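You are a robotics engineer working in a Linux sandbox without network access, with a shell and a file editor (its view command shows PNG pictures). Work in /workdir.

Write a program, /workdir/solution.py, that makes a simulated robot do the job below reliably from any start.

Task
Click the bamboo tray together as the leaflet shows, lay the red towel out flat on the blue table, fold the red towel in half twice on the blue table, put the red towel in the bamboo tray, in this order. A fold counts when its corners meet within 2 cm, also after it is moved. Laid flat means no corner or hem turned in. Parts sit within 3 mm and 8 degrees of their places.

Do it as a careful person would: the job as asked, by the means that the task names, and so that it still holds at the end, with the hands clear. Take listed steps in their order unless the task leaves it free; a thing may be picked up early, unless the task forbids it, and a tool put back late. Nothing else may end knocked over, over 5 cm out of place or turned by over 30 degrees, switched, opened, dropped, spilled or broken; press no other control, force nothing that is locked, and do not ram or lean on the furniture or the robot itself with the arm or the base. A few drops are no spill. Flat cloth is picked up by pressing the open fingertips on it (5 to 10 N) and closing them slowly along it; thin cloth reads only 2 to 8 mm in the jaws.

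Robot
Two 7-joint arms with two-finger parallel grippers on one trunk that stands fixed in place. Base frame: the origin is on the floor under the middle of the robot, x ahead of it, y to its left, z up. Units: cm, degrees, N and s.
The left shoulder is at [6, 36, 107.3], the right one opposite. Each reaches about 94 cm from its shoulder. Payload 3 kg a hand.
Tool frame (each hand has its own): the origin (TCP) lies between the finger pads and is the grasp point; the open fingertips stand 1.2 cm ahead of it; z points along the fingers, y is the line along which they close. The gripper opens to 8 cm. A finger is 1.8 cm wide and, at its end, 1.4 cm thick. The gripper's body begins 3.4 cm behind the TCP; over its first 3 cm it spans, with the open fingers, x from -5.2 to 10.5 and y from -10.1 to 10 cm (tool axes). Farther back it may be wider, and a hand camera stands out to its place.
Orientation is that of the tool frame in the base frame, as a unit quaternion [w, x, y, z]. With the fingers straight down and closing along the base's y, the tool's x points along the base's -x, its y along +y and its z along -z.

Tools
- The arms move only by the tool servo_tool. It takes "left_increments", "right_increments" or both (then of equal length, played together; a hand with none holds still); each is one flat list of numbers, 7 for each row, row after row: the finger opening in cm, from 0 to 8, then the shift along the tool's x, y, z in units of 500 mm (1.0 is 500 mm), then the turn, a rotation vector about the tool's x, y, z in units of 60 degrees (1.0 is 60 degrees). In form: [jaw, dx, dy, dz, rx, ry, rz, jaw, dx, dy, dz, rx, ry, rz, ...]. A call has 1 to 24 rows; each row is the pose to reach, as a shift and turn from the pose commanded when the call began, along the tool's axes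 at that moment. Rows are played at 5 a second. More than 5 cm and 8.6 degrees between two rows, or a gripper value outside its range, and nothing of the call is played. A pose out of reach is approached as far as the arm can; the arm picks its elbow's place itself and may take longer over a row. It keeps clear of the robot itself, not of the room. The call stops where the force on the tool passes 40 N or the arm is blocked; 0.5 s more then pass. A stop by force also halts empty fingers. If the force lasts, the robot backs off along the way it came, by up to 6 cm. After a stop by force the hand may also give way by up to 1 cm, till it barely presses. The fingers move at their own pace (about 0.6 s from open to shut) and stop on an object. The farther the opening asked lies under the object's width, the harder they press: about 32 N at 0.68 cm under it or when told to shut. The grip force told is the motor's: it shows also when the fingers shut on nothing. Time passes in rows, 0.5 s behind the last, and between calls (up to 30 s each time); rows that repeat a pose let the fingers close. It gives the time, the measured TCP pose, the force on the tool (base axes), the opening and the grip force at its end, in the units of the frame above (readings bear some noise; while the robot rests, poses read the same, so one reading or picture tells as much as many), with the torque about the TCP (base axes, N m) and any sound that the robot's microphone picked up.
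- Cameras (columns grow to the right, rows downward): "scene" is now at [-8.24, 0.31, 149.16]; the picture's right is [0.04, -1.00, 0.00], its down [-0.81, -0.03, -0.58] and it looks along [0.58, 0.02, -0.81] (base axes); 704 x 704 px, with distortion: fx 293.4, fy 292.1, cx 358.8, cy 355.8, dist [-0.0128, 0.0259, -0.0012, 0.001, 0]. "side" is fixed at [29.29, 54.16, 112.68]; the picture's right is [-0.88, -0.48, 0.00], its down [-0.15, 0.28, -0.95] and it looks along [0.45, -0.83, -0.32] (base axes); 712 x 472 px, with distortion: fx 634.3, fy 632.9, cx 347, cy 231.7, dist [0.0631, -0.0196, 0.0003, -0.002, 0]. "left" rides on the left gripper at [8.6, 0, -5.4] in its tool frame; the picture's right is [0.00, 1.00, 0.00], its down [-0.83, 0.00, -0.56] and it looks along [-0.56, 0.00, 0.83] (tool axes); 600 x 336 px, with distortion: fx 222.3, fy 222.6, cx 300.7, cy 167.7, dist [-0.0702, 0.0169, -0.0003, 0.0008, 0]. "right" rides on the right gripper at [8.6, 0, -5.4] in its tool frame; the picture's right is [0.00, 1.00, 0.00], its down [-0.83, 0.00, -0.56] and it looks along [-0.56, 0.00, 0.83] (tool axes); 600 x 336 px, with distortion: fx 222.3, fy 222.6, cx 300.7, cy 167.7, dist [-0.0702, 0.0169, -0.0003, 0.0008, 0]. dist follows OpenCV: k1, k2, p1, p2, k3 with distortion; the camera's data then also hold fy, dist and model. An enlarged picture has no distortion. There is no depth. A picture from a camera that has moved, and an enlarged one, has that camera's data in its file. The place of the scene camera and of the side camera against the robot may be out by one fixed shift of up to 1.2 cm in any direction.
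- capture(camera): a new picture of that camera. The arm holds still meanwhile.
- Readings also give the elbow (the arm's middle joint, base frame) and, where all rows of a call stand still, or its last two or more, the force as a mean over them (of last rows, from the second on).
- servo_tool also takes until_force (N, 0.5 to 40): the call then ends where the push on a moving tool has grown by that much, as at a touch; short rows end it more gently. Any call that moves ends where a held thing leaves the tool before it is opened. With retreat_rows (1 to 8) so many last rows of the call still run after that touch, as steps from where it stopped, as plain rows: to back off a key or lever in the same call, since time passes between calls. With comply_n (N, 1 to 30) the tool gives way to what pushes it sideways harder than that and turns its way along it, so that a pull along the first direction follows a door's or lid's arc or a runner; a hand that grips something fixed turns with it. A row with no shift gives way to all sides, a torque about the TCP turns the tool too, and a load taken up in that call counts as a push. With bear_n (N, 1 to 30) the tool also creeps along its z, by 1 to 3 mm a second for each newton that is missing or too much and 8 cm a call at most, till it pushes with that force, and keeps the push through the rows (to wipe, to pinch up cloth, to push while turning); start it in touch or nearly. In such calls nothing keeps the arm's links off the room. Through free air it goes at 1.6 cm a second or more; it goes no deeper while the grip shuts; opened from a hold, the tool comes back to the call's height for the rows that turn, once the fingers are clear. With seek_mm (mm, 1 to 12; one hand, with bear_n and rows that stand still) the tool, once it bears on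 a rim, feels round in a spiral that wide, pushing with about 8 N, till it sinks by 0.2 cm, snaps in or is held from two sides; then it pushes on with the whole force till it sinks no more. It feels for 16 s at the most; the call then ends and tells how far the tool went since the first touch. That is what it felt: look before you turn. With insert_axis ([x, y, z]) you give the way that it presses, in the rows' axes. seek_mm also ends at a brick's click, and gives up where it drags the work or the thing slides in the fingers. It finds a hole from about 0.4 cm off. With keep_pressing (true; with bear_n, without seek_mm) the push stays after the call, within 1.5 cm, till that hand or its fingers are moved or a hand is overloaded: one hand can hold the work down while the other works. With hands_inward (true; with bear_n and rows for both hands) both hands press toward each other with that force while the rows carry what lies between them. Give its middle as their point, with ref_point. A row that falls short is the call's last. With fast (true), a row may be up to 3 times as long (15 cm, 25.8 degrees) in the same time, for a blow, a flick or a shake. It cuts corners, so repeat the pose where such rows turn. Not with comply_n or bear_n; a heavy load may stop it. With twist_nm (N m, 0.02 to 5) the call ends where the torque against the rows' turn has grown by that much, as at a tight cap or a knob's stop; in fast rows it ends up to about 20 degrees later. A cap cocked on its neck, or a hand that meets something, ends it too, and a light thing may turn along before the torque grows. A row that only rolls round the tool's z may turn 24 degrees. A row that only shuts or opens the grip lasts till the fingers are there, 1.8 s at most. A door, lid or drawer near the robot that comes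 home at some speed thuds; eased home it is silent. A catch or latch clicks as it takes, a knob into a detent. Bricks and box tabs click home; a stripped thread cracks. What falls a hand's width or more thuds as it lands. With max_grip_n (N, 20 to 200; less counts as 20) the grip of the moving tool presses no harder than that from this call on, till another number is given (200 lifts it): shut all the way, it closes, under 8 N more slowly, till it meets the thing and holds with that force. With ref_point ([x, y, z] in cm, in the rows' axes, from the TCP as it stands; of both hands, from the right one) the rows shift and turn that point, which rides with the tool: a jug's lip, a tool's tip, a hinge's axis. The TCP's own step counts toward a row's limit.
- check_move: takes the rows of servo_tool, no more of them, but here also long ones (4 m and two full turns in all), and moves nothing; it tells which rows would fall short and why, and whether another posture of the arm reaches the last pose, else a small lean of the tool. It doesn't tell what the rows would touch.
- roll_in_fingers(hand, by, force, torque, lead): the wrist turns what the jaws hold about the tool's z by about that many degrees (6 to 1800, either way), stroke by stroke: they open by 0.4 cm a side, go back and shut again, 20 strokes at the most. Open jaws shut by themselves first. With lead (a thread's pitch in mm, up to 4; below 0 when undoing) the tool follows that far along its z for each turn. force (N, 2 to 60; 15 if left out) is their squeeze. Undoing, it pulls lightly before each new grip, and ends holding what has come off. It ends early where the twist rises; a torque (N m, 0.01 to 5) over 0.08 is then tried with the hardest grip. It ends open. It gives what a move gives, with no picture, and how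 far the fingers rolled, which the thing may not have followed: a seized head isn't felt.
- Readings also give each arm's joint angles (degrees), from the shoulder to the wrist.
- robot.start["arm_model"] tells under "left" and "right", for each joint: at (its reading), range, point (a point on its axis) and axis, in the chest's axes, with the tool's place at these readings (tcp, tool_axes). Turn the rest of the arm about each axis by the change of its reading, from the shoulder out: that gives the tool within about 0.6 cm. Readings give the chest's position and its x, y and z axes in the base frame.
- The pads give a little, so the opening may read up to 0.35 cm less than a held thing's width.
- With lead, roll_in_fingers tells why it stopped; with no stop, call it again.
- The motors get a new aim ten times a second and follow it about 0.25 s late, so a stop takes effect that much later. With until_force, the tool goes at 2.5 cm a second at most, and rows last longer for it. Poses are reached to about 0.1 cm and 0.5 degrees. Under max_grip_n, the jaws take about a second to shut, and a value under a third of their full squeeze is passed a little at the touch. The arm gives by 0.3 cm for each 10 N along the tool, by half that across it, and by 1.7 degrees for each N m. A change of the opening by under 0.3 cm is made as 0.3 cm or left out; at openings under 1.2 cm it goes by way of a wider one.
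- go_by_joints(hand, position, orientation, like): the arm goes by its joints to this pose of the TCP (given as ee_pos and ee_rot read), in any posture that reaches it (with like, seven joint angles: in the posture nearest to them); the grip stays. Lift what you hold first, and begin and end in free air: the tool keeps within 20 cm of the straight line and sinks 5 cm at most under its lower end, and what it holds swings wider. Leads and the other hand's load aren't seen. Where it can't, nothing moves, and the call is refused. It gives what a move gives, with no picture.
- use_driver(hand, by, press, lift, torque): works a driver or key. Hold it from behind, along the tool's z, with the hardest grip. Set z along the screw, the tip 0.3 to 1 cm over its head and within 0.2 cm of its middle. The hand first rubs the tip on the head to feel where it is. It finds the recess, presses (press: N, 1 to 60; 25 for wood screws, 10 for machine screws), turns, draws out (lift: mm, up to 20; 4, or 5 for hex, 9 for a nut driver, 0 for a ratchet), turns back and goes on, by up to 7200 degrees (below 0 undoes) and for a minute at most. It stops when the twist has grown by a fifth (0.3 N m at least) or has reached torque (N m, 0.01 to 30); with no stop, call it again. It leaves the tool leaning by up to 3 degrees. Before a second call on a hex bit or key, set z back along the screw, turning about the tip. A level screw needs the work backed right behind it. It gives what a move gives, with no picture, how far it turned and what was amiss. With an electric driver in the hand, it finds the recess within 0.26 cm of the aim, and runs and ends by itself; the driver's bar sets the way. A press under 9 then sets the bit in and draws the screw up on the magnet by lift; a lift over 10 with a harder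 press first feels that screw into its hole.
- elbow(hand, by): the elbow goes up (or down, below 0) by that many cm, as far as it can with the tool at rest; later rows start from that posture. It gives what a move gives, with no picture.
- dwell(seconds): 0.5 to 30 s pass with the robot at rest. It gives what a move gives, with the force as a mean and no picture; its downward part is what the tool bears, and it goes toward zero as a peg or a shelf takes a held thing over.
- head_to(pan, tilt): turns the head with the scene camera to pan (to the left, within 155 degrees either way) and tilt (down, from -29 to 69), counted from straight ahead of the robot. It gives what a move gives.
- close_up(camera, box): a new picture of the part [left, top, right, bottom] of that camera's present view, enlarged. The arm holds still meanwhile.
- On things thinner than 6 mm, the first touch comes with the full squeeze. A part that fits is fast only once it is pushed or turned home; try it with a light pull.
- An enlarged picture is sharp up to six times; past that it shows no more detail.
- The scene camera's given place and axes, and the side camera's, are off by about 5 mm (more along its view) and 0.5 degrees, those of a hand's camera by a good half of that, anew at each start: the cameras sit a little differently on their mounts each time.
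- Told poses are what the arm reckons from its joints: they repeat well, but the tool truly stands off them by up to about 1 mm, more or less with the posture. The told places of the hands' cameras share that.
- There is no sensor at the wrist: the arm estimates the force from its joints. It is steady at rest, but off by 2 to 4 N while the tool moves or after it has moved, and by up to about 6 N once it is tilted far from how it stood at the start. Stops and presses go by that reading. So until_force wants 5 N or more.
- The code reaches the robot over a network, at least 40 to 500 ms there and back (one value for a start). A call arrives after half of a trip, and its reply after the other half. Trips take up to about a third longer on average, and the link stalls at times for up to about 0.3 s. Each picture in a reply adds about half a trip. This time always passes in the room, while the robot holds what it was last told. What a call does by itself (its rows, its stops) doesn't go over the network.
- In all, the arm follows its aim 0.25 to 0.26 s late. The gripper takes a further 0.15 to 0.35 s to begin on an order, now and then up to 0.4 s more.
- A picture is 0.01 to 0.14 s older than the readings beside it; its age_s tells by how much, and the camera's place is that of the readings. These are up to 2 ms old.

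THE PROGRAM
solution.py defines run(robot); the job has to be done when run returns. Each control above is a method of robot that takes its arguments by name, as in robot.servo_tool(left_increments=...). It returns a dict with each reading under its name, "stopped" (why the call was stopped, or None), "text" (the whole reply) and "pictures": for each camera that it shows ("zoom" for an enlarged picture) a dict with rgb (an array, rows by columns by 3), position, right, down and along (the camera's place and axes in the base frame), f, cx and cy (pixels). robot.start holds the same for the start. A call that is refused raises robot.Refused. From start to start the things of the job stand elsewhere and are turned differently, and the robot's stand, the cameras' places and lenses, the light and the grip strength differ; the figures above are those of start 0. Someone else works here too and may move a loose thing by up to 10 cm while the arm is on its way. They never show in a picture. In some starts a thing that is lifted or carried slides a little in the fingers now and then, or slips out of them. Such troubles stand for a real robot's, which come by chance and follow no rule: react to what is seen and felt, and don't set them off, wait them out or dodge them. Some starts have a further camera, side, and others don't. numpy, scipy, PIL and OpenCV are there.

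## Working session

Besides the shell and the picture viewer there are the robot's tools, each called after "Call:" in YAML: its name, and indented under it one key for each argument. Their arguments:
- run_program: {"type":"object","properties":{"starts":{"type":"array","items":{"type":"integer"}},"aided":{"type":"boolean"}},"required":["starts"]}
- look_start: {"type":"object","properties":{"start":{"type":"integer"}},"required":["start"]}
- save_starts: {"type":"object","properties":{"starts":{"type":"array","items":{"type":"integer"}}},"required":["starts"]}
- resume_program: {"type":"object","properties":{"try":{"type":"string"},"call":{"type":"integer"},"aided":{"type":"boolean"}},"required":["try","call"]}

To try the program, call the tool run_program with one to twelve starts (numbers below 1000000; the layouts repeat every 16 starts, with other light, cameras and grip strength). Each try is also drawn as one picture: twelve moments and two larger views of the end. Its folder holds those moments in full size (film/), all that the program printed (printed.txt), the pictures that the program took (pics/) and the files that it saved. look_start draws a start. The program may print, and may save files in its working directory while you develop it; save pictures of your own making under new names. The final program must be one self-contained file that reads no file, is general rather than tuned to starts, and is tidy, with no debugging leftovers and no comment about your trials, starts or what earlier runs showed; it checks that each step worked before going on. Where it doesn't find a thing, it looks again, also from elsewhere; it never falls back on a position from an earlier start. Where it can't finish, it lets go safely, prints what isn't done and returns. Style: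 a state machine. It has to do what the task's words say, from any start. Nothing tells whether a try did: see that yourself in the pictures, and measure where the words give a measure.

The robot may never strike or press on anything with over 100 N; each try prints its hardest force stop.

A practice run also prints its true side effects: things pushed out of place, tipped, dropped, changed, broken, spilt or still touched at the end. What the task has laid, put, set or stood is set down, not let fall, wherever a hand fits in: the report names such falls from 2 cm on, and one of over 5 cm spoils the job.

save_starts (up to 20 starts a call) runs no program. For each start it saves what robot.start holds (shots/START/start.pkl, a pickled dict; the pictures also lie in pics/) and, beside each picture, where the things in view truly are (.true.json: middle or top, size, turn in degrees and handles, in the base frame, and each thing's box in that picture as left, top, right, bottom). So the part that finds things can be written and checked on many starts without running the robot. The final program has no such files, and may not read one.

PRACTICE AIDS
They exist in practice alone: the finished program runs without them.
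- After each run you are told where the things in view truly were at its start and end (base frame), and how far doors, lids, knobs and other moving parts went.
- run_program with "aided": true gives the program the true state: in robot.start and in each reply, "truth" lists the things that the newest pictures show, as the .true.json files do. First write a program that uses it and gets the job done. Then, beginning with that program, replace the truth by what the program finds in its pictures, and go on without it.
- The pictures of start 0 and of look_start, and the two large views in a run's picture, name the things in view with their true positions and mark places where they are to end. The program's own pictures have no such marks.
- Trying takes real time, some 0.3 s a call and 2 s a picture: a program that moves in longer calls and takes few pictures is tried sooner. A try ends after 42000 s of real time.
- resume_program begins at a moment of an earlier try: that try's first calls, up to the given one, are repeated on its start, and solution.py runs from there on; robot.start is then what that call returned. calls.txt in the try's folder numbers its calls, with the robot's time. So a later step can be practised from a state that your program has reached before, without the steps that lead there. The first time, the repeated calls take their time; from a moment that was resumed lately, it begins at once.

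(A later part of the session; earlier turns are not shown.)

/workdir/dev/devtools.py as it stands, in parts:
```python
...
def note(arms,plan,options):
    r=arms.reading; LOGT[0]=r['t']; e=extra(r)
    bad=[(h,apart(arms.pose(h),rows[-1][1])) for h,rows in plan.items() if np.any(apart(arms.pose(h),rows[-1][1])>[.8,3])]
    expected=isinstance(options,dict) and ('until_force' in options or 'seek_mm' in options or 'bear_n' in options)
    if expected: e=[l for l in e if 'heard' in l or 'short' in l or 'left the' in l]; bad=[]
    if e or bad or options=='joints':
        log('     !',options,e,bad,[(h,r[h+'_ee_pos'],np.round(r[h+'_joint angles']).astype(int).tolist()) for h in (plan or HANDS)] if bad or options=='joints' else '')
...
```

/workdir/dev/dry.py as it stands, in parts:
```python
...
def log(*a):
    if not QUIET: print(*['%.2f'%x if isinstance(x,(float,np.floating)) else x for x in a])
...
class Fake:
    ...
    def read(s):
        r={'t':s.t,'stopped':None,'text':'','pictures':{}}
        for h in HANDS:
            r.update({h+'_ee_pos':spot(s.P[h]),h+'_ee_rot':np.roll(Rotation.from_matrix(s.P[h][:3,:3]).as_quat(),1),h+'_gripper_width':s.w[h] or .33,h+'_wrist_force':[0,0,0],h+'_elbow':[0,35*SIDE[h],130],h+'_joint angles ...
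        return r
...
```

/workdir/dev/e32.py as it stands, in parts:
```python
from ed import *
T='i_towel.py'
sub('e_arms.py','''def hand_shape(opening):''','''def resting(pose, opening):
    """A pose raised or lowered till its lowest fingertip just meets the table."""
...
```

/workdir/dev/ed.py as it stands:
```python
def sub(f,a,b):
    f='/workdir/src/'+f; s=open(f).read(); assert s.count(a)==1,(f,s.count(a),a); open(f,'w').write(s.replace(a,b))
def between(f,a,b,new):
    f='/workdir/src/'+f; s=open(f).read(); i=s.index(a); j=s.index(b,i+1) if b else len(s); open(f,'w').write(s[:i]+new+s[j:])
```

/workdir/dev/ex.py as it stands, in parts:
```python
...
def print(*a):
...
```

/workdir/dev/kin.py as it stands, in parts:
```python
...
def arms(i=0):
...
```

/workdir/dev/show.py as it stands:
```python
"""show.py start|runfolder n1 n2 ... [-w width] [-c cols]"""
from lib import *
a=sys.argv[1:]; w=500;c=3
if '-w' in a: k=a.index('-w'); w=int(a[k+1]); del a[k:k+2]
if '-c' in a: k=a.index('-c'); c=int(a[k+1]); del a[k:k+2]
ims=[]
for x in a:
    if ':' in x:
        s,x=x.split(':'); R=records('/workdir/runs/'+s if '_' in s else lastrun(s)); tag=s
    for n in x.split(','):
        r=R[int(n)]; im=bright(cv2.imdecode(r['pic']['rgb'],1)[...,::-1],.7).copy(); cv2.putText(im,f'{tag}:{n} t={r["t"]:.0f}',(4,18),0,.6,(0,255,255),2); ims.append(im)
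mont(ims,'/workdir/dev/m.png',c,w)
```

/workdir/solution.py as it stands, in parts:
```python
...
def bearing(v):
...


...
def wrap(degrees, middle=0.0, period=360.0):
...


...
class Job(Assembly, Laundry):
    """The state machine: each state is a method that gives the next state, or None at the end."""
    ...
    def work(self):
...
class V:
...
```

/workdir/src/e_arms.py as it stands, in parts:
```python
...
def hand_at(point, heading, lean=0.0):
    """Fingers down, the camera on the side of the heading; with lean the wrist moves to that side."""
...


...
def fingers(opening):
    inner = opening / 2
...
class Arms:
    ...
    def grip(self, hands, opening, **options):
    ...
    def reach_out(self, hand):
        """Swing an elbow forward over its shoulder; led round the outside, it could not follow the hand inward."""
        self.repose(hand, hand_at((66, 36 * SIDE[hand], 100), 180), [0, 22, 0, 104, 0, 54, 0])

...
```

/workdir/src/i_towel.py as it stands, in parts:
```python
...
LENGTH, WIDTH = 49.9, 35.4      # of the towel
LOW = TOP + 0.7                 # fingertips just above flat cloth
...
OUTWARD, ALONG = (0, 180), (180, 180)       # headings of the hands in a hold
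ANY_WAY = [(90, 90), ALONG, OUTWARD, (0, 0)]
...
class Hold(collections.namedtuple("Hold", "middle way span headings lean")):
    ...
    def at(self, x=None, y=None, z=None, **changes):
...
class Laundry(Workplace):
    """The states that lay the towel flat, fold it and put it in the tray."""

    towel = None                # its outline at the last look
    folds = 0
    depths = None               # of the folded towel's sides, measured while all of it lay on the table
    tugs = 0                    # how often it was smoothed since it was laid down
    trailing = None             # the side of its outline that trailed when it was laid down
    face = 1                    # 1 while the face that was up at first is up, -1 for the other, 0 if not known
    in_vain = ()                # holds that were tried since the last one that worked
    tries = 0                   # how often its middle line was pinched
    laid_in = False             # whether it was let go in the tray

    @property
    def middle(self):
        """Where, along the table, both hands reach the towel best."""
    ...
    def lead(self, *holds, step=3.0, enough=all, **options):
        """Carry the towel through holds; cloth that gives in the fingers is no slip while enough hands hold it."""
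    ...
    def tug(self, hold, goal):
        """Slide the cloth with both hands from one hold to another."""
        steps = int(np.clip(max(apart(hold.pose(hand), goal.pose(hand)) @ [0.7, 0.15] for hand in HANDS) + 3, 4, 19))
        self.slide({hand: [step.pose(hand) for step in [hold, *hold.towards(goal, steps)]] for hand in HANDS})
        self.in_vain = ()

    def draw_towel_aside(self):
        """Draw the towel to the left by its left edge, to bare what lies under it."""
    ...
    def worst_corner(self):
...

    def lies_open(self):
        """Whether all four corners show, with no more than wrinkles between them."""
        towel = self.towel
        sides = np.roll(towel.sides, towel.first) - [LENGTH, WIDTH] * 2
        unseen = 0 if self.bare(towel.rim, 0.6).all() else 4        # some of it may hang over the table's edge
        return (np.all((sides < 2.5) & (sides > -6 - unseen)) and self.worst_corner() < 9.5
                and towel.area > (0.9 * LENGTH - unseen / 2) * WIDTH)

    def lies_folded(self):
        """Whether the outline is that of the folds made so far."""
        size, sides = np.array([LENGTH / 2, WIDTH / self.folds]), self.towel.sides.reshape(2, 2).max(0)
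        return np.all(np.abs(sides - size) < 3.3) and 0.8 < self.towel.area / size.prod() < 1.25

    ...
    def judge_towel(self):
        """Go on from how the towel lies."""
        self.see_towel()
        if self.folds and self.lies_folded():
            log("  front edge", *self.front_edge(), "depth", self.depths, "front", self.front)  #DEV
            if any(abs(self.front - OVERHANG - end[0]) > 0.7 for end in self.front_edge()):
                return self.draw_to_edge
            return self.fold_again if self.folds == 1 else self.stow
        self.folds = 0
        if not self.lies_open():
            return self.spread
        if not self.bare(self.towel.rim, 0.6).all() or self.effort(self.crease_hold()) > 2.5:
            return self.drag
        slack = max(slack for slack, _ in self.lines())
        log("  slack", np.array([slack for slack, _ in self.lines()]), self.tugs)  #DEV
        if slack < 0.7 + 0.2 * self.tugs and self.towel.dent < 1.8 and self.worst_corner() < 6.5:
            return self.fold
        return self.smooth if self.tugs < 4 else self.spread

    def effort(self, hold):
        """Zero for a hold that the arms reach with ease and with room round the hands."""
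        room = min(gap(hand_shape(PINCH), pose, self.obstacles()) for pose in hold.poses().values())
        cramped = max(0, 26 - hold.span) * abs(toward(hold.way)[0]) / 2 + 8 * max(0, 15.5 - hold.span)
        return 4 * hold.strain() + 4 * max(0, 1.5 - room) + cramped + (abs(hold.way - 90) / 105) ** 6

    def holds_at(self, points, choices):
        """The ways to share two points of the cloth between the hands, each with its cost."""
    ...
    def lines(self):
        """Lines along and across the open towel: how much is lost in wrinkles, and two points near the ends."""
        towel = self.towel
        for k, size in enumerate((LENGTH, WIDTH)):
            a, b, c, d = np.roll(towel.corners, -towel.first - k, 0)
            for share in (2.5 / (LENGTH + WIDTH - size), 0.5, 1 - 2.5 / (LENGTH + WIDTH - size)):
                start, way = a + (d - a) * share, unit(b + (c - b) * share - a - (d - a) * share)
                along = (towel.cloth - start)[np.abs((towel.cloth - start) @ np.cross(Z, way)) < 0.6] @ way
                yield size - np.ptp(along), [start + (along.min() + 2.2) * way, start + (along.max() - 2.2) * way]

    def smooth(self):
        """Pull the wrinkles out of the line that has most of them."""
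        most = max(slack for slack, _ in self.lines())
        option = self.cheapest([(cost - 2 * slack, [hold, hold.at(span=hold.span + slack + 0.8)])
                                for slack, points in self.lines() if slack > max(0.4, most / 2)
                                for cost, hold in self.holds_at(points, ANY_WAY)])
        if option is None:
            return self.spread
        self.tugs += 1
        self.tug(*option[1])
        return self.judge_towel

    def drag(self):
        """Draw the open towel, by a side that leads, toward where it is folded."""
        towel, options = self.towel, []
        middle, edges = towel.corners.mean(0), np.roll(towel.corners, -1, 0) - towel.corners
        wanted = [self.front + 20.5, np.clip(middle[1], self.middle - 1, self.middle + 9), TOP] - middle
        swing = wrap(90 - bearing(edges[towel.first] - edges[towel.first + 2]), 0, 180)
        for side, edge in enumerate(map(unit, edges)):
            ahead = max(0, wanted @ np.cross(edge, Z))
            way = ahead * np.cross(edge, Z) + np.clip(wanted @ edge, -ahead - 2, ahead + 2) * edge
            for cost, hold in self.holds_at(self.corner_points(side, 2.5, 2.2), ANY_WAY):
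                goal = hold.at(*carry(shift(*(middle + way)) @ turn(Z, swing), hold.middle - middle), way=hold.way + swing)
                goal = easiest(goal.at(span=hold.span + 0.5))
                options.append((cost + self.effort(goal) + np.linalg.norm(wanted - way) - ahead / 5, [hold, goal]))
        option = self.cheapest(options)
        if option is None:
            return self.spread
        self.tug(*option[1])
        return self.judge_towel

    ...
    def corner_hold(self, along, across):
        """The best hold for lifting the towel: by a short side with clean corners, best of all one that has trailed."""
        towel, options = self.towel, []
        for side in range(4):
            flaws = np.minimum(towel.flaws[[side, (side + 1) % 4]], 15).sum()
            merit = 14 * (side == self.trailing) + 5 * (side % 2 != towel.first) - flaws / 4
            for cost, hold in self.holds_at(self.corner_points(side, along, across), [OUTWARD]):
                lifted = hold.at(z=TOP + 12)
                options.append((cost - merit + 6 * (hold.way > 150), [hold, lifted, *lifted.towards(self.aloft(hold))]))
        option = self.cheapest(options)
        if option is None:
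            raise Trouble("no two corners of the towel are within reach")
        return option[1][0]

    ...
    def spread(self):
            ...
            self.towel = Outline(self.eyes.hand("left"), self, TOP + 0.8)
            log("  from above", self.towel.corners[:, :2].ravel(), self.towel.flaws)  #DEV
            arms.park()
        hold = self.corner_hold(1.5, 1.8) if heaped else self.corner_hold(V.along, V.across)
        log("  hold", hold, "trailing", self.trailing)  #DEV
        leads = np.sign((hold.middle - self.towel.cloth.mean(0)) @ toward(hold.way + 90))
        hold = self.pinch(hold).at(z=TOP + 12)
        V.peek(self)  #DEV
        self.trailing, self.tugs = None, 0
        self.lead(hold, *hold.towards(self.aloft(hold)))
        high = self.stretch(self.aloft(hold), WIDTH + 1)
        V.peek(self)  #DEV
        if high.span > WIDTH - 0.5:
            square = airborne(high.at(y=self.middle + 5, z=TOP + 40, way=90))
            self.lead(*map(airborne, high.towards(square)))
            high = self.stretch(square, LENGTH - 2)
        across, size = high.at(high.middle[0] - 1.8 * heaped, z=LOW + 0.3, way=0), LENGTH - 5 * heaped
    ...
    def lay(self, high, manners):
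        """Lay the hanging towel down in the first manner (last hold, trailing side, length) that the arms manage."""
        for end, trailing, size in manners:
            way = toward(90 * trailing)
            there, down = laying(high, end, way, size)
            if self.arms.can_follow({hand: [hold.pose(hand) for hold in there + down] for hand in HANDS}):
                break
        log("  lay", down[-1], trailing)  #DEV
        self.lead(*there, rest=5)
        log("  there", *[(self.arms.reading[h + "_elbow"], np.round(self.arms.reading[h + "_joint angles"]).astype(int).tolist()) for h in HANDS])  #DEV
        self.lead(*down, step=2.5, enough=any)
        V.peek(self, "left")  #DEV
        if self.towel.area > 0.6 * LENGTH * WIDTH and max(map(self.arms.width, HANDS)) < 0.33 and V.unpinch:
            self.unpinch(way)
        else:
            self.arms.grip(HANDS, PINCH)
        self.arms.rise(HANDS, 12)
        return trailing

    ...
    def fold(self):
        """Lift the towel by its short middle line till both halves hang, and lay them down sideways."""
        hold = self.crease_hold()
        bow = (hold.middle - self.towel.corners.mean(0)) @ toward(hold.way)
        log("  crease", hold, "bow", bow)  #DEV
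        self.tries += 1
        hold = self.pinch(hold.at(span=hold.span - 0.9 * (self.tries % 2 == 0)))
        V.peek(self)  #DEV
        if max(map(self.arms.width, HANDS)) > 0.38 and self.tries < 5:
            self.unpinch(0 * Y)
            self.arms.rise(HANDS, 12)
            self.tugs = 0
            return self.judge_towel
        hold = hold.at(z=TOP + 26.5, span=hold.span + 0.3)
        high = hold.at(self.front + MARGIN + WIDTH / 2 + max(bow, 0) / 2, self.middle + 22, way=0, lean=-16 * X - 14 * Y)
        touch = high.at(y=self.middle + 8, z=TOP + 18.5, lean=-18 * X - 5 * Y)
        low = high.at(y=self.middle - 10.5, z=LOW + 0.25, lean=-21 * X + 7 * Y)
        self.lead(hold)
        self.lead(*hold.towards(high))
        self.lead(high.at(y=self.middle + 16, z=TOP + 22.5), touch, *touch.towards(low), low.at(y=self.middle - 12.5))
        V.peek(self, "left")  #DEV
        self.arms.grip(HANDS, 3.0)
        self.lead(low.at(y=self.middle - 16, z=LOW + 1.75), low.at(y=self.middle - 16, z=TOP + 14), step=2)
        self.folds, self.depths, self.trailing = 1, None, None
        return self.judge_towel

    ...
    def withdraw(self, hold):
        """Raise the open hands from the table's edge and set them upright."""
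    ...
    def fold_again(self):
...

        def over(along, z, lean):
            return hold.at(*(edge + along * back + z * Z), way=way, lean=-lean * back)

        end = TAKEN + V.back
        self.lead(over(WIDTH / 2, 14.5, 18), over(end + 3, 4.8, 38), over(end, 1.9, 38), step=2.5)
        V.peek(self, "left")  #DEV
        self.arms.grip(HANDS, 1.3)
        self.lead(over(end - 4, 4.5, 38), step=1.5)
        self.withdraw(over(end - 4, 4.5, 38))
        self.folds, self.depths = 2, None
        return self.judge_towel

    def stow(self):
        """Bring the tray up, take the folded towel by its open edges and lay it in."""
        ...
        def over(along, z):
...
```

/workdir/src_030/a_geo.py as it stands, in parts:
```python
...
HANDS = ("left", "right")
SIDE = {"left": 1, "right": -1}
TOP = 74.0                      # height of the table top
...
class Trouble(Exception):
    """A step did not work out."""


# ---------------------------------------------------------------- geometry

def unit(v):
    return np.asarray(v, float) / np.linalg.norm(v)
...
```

```bash
cd /workdir/dev; cat > e33.py <<'E'
from ed import *
T='i_towel.py'
sub('a_geo.py','''    """A step did not work out."""
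''','''    """A step did not work out."""


class Slip(Trouble):
    """What a hand held has left its fingers."""
''')
sub('e_arms.py','hand_at((66, 36 * SIDE[hand], 100), 180), [0, 22, 0, 104, 0, 54, 0]','hand_at((68, 36 * SIDE[hand], 100), 180), [0, 17, 0, 106, 0, 57, 0]')
sub(T,'''        self.arms.grip(HANDS, 3.0)
        self.lead(low.at(y=self.middle - 16, z=LOW + 1.75), low.at(y=self.middle - 16, z=TOP + 14), step=2)
        self.folds, self.depths, self.trailing = 1, None, None
''','''        self.arms.grip(HANDS, 3.0)
        self.folds, self.depths, self.trailing = 1, None, None
        self.lead(low.at(y=self.middle - 16, z=LOW + 1.75), low.at(y=self.middle - 16, z=TOP + 14), step=2)
''')
sub(T,'''        self.lead(over(end - 4, 4.5, 38), step=1.5)
        self.withdraw(over(end - 4, 4.5, 38))
        self.folds, self.depths = 2, None
''','''        self.folds, self.depths = 2, None
        self.lead(over(end - 4, 4.5, 38), step=1.5)
        self.withdraw(over(end - 4, 4.5, 38))
''')
E
python3 e33.py
sed -i "s/if 'heard' in l or 'short' in l or 'left the' in l\]/if 'heard' in l or 'short' in l or 'left the' in l or 'its limit' in l or 'leant' in l or 'blocked' in l]/" devtools.py
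python3 dry.py q 2>&1 | cut -c1-250 | grep -v "^==" | tail -30
cd ../runs; for s in 273 278 280; do grep -E "  lay |peek|  towel" 030_start$s/log.txt | awk '/ lay /{f=1; l=$5" "$6; next} f&&/peek/{p=$3; next} f&&/towel/{printf "%s: lay y=%s peek %s after %s %s; ", s, l,p,$3,$4; f=0}' s=$s; echo; done
```

```text
##### 30.3 -5 turned A
   BODY fold left 0.3 [65.45 -9.24 76.06]
   BODY fold left 0.3 [ 65.45 -11.24  76.06]
   BODY fold left 0.3 [ 65.45 -11.24  76.06]
99 {('drag', 'left'): (np.float64(0.3), array([34., 41., 85.]), -11), ('fold_again', 'left'): (np.float64(0.7), array([28., 11., 87.]), 42)}
##### 40.3 5 heap A
   BODY fold left 0.3 [75.45 -1.94 76.06]
   BODY fold left 0.3 [75.45 -3.94 76.06]
   BODY fold left 0.3 [75.45 -3.94 76.06]
182 {('spread', 'right'): (np.float64(2.1), array([ 47.,  44., 124.]), -63), ('spread', 'left'): (np.float64(0.4), array([ 70.,  44., 125.]), 187), ('fold', 'left'): (np.float64(0.3), array([75., -7., 78.]), -32), ('fold_again', 'left'): (np.float64(
##### 40.3 -15 heap B
   BODY fold left 0.3 [75.45 -1.94 76.06]
   BODY fold left 0.3 [75.45 -3.94 76.06]
   BODY fold left 0.3 [75.45 -3.94 76.06]
187 {('fold', 'left'): (np.float64(0.3), array([75., -7., 78.]), -32), ('fold_again', 'left'): (np.float64(1.5), array([38., 18., 87.]), 61)}
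##### 35.3 0 heap B
   BODY fold left 0.3 [70.45 -5.59 76.06]
   BODY fold left 0.3 [70.45 -7.59 76.06]
   BODY fold left 0.3 [70.45 -7.59 76.06]
186 {('fold_again', 'left'): (np.float64(1.6), array([33., 15., 87.]), 52)}
##### 45.3 -5 heap B
   BODY fold left 0.3 [80.45  1.71 76.06]
   BODY fold left 0.3 [80.45 -0.29 76.06]
   BODY fold left 0.3 [80.45 -0.29 76.06]
187 {('spread', 'right'): (np.float64(0.5), array([77., -7., 75.]), 71), ('fold', 'right'): (np.float64(0.8), array([ 50.,  34., 102.]), -58), ('fold', 'left'): (np.float64(1.1), array([80., -4., 78.]), -28), ('judge_towel', 'left'): (np.float64(1.0)
##### 45.3 -5 turned B
   BODY fold left 0.3 [80.45  1.71 76.06]
   BODY fold left 0.3 [80.45 -0.29 76.06]
   BODY fold left 0.3 [80.45 -0.29 76.06]
100 {('fold', 'right'): (np.float64(0.8), array([ 50.,  34., 102.]), -58), ('fold', 'left'): (np.float64(1.1), array([80., -4., 78.]), -28), ('judge_towel', 'left'): (np.float64(1.0), array([80., -4., 96.]), -28), ('fold_again', 'left'): (np.float64(
273: lay y=75. ] peek 41 after 42 0.61; 273: lay y=74.85] way peek 45 after 46 0.92; 273: lay y=74.85] way peek 49 after 50 0.86; 273: lay y=74.85] way peek 53 after 54 0.80; 273: lay y=74.7 ] peek 57 after 58 0.73; 273: lay y=74.7 ] peek 61 after 62 0.92; 273: lay y=75. ] peek 65 after 66 0.95; 
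278: lay y=74.7 ] peek 52 after 53 0.39; 278: lay y=75. ] peek 57 after 58 0.74; 278: lay y=75.01] way peek 61 after 62 0.88; 278: lay y=75. ] peek 65 after 66 0.88; 278: lay y=75. ] peek 65 after 70 0.61; 278: lay y=74.7 ] peek 73 after 74 0.78; 
280: lay y=75. ] peek 46 after 47 0.71; 280: lay y=75. ] peek 54 after 55 0.61; 280: lay y=75. ] peek 54 after 59 0.39; 280: lay y=74.7 ] peek 66 after 67 0.96; 
```

```bash
cd /workdir/dev; python3 show.py 030_start273:42,44,45,46,48,49,50,62,66 030_start278:58,61,62,65,66 030_start280:67,70 -w 470 -c 4
```

```text
(no output)
```

View /workdir/dev/m.png

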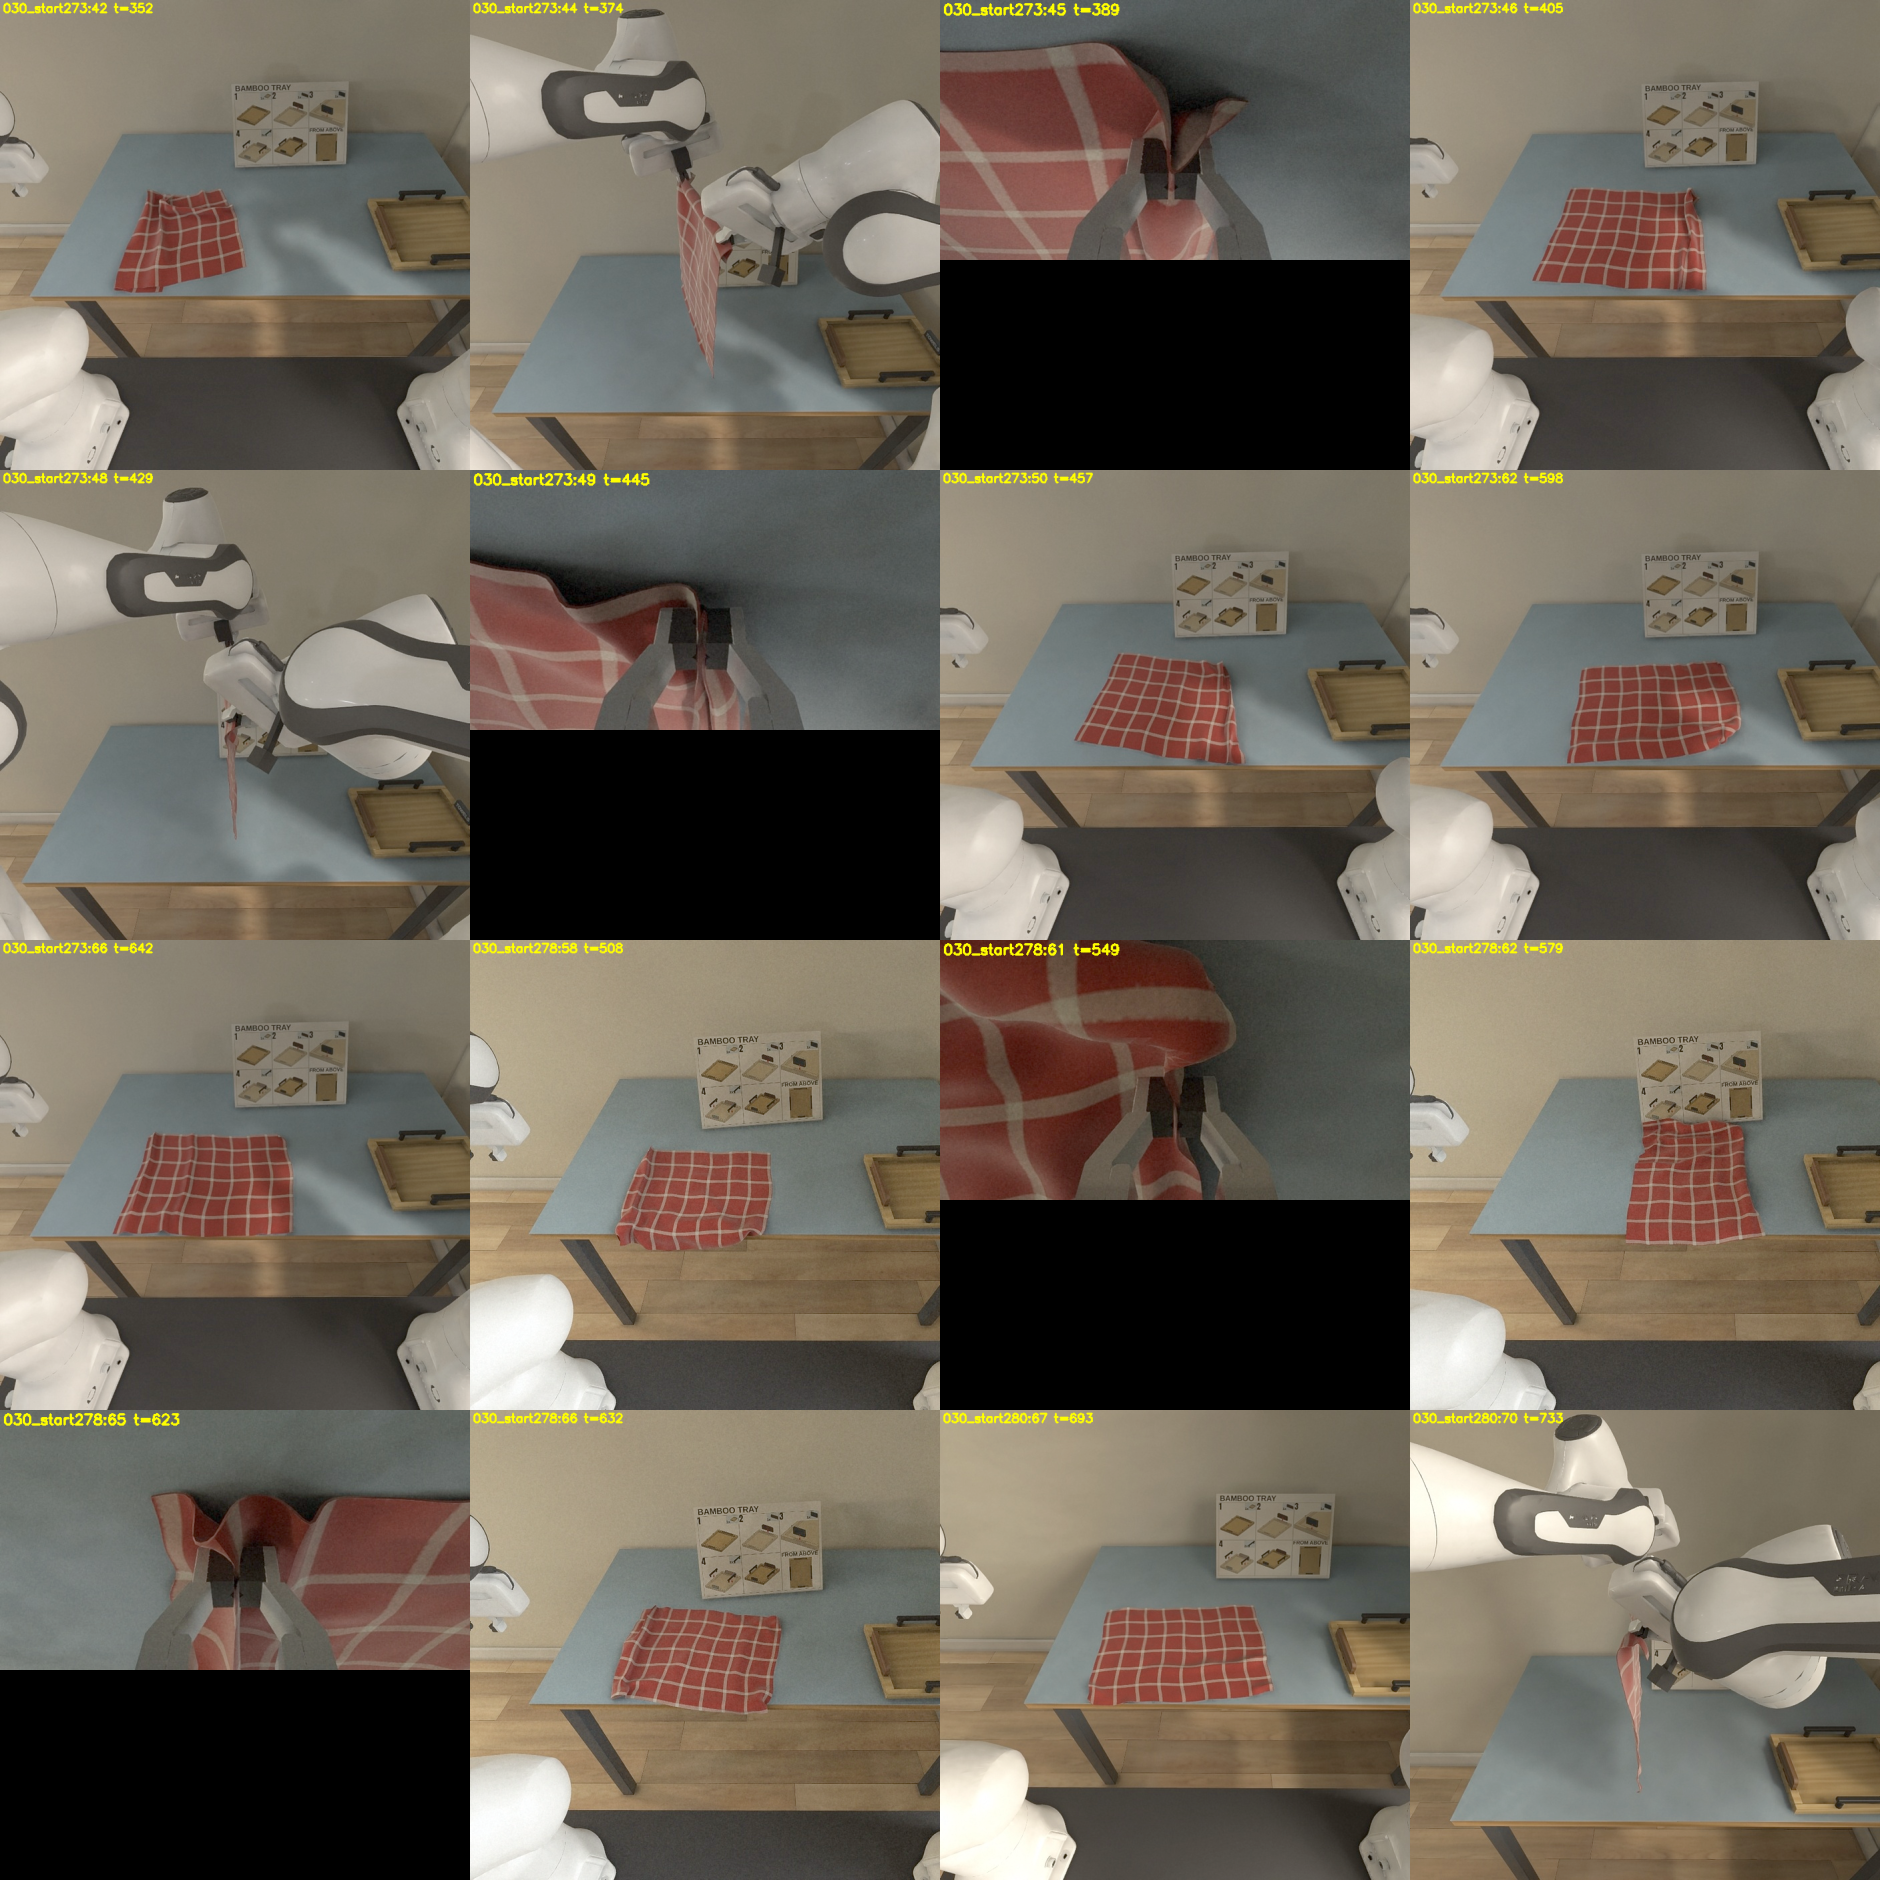

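```bash
cd /workdir/dev; cat > e34.py <<'E'
from ed import *
T='i_towel.py'
between(T,'    def lies_open(','    def lies_folded(','''    def swing(self):
        """By how much the open towel has to turn to lie lengthwise along the table."""
        edges = np.roll(self.towel.corners, -1, 0) - self.towel.corners
        return wrap(90 - bearing(edges[self.towel.first] - edges[self.towel.first + 2]), 0, 180)

    def lies_open(self):
        """Whether all four corners show, with no more than wrinkles and ridges between them."""
        towel = self.towel
        sides = np.roll(towel.sides, towel.first) / ([LENGTH, WIDTH] * 2)
        return (np.all((sides > 0.79) & (sides < 1.08)) and self.worst_corner() < 10.5
                and towel.area > 0.84 * LENGTH * WIDTH and abs(self.swing()) < 50)

''')
between(T,'        slack = max(slack for slack, _ in self.lines())\n        log("  slack"','    def effort(','''        if self.towel.area > max(self.areas, default=0) + 10:
            self.areas, self.in_vain = (), ()
        self.areas += (self.towel.area,)
        stuck = len(self.areas) > 2 or self.tugs > 6
        slack = max(slack for slack, _ in self.lines())
        log("  slack", np.array([slack for slack, _ in self.lines()]), self.tugs, len(self.areas))  #DEV
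        if slack < (1.4 if stuck else 0.9 if self.tugs else 0.7) and self.towel.dent < 1.8 and self.worst_corner() < 6.5:
            return self.fold
        return self.spread if stuck else self.smooth

''')
sub(T,'    trailing = None ','    areas = ()                  # that it has covered since smoothing last made it larger\n    trailing = None ')
sub(T,'''for hand in HANDS})
        self.in_vain = ()

    def draw_towel_aside''','''for hand in HANDS})

    def draw_towel_aside''')
sub(T,'[start + (along.min() + 2.2) * way, start + (along.max() - 2.2) * way]','[start + (along.min() + 1.5) * way, start + (along.max() - 1.5) * way]')
sub(T,'for cost, hold in self.holds_at(points, ANY_WAY)])','for cost, hold in self.holds_at(points, [OUTWARD, ALONG, (0, 0)])])')
sub(T,'''        swing = wrap(90 - bearing(edges[towel.first] - edges[towel.first + 2]), 0, 180)
''','''        swing = self.swing()
''')
sub(T,'''            return self.spread
        self.tug(*option[1])
        return self.judge_towel

    def aloft''','''            return self.spread
        self.tug(*option[1])
        self.in_vain = ()
        return self.judge_towel

    def aloft''')
sub(T,'''            merit = 14 * (side == self.trailing) + 5 * (side % 2 != towel.first) - flaws / 4
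''','''            merit = 14 * (side == self.trailing) - 8 * ((side + 2) % 4 == self.trailing)
            merit += 5 * (side % 2 != towel.first) - flaws / 4
''')
sub(T,'self.trailing, self.tugs = None, 0','self.trailing, self.tugs, self.areas = None, 0, ()')
sub(T,'''            self.tugs = 0
''','''            self.tugs, self.areas = 0, ()
''')
sub(T,' and V.unpinch:',':')
E
python3 e34.py; cat > x1.py <<'E'
def run(robot):
    import time
    t=time.time(); h=int(np.asarray(robot.start['pictures']['scene']['rgb'],np.int64).sum())
    V.skew=(0.9,1.8)[h//2%2]; V.cap=430; log('variant',V.skew)
    try: Job(robot).work()
    except Exception as e: log(traceback.format_exc()[-700:])
    log('END real',time.time()-t,'cpu',time.process_time())
E
python3 dry.py q 2>&1 | cut -c1-150 | grep -v "BODY" | paste -sd' ' | cut -c1-2500; python3 -m pyflakes ../solution.py 2>&1 | head
```

```text
##### 45.3 -15 flat A == fold 0 == draw_to_edge 28 == fold_again 40 == draw_to_edge 75 == stow 87 87 {('fold', 'left'): (np.float64(1.2), array([81., -4., 78.]), -28), ('fold', 'right'): (np.float64(0.8), array([ 50.,  34., 102.]), -58), ('judge_to ##### 30.3 -5 turned A == drag 0 == fold 15 == draw_to_edge 42 == fold_again 53 == draw_to_edge 87 == stow 99 99 {('drag', 'left'): (np.float64(0.3), array([34., 41., 85.]), -11), ('fold_again', 'left'): (np.float64(0.7), array([28., 11., 87.]), 42)} ##### 40.3 5 heap A == spread 0 == spread 45 == smooth 85 == fold 98 == draw_to_edge 124 == fold_again 136 == draw_to_edge 170 == stow 182 182 {('spread', 'right'): (np.float64(2.1), array([ 47.,  44., 124.]), -63), ('spread', 'left'): (np.float64(0.4), array([ 70.,  44., 125.]), 187), (' ##### 40.3 -15 heap B == spread 0 == spread 49 == smooth 90 == fold 103 == draw_to_edge 130 == fold_again 141 ==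 draw_to_edge 176 == stow 187 187 {('fold', 'left'): (np.float64(0.3), array([75., -7., 78.]), -32), ('fold_again', 'left'): (np.float64(1.5), array([38., 18., 87.]), 61)} ##### 35.3 0 heap B == spread 0 == spread 49 == smooth 90 == fold 102 == draw_to_edge 129 == fold_again 141 == draw_to_edge 175 == stow 186 186 {('fold_again', 'left'): (np.float64(1.6), array([33., 15., 87.]), 52)} ##### 45.3 -5 heap B == spread 0 == spread 48 == smooth 89 == fold 101 == draw_to_edge 128 == fold_again 140 == draw_to_edge 175 == stow 187 187 {('spread', 'right'): (np.float64(0.5), array([77., -7., 75.]), 71), ('fold', 'right'): (np.float64(0.8), array([ 50.,  34., 102.]), -58), ('fold' ##### 45.3 -5 turned B == drag 0 == fold 14 == draw_to_edge 41 == fold_again 53 == draw_to_edge 88 == stow 100 100 {('fold', 'right'): (np.float64(0.8), array([ 50.,  34., 102.]), -58), ('fold', 'left'): (np.float64(1.1), array([80., -4., 78.]), -28), ('judge_t
python3.13: No module named pyflakes
```

```bash
cd /workdir; ls; wc -l src/*; ls runs | tail -5; python3 -c "import ast;ast.parse(open('solution.py').read());print('ok')"; tail -30 solution.py
```

```text
dev
pics
runs
shots
solution.py
src
src_022
src_024
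src_027
src_030
start0
    99 src/a_geo.py
   108 src/b_shapes.py
   214 src/c_view.py
   147 src/d_find.py
   218 src/e_arms.py
    39 src/f_eyes.py
   141 src/g_place.py
   387 src/h_assembly.py
   596 src/i_towel.py
    61 src/z_job.py
  2010 total
030_start281
030_start282
030_start283
030_start285
030_start287
ok
            C=np.array(t['own_corners']); g=[round(float(np.linalg.norm(C[i]-C[j])),1) for i in range(4) for j in range(i)]
            return C.ravel().round(1).tolist(),t['top_z'],t['lies_open'],*(['GAPS',g] if min(g)<5 else [])
    return ()
class V:
    press=10; loss=7.2; back=0.15; unpinch=1; along=3.0; across=3.6; skew=0.9; far=9.2; near=-6.3; peeks=True
    @staticmethod
    def peek(job,hand=None):
        if not V.peeks: return
        if hand: view=job.eyes.take(hand,(170,110,430,336))
        else: view=job.eyes.take('scene',(130,80,570,520))
        log('   peek',view.n,[tips(job.arms.pose(h)) for h in HANDS],*true_towel(view))
    @staticmethod
    def finish(job):
        x,y,_=spot(job.tray); view=job.eyes.scene((x-22,x+22),(y-22,y+22)); log('FINAL',view.n,spot(job.tray),*true_towel(view))
    t0=None; cap=400
    @staticmethod
    def begin(job):
        if V.t0 is None: V.t0=LOGT[0]; log('CLOTH begins')
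    @staticmethod
    def over(job):
        if V.t0 is not None and LOGT[0]>V.t0+V.cap: log('CAPPED'); return True

def run(robot):
    import time
    t=time.time(); h=int(np.asarray(robot.start['pictures']['scene']['rgb'],np.int64).sum())
    V.skew=(0.9,1.8)[h//2%2]; V.cap=430; log('variant',V.skew)
    try: Job(robot).work()
    except Exception as e: log(traceback.format_exc()[-700:])
    log('END real',time.time()-t,'cpu',time.process_time())
```

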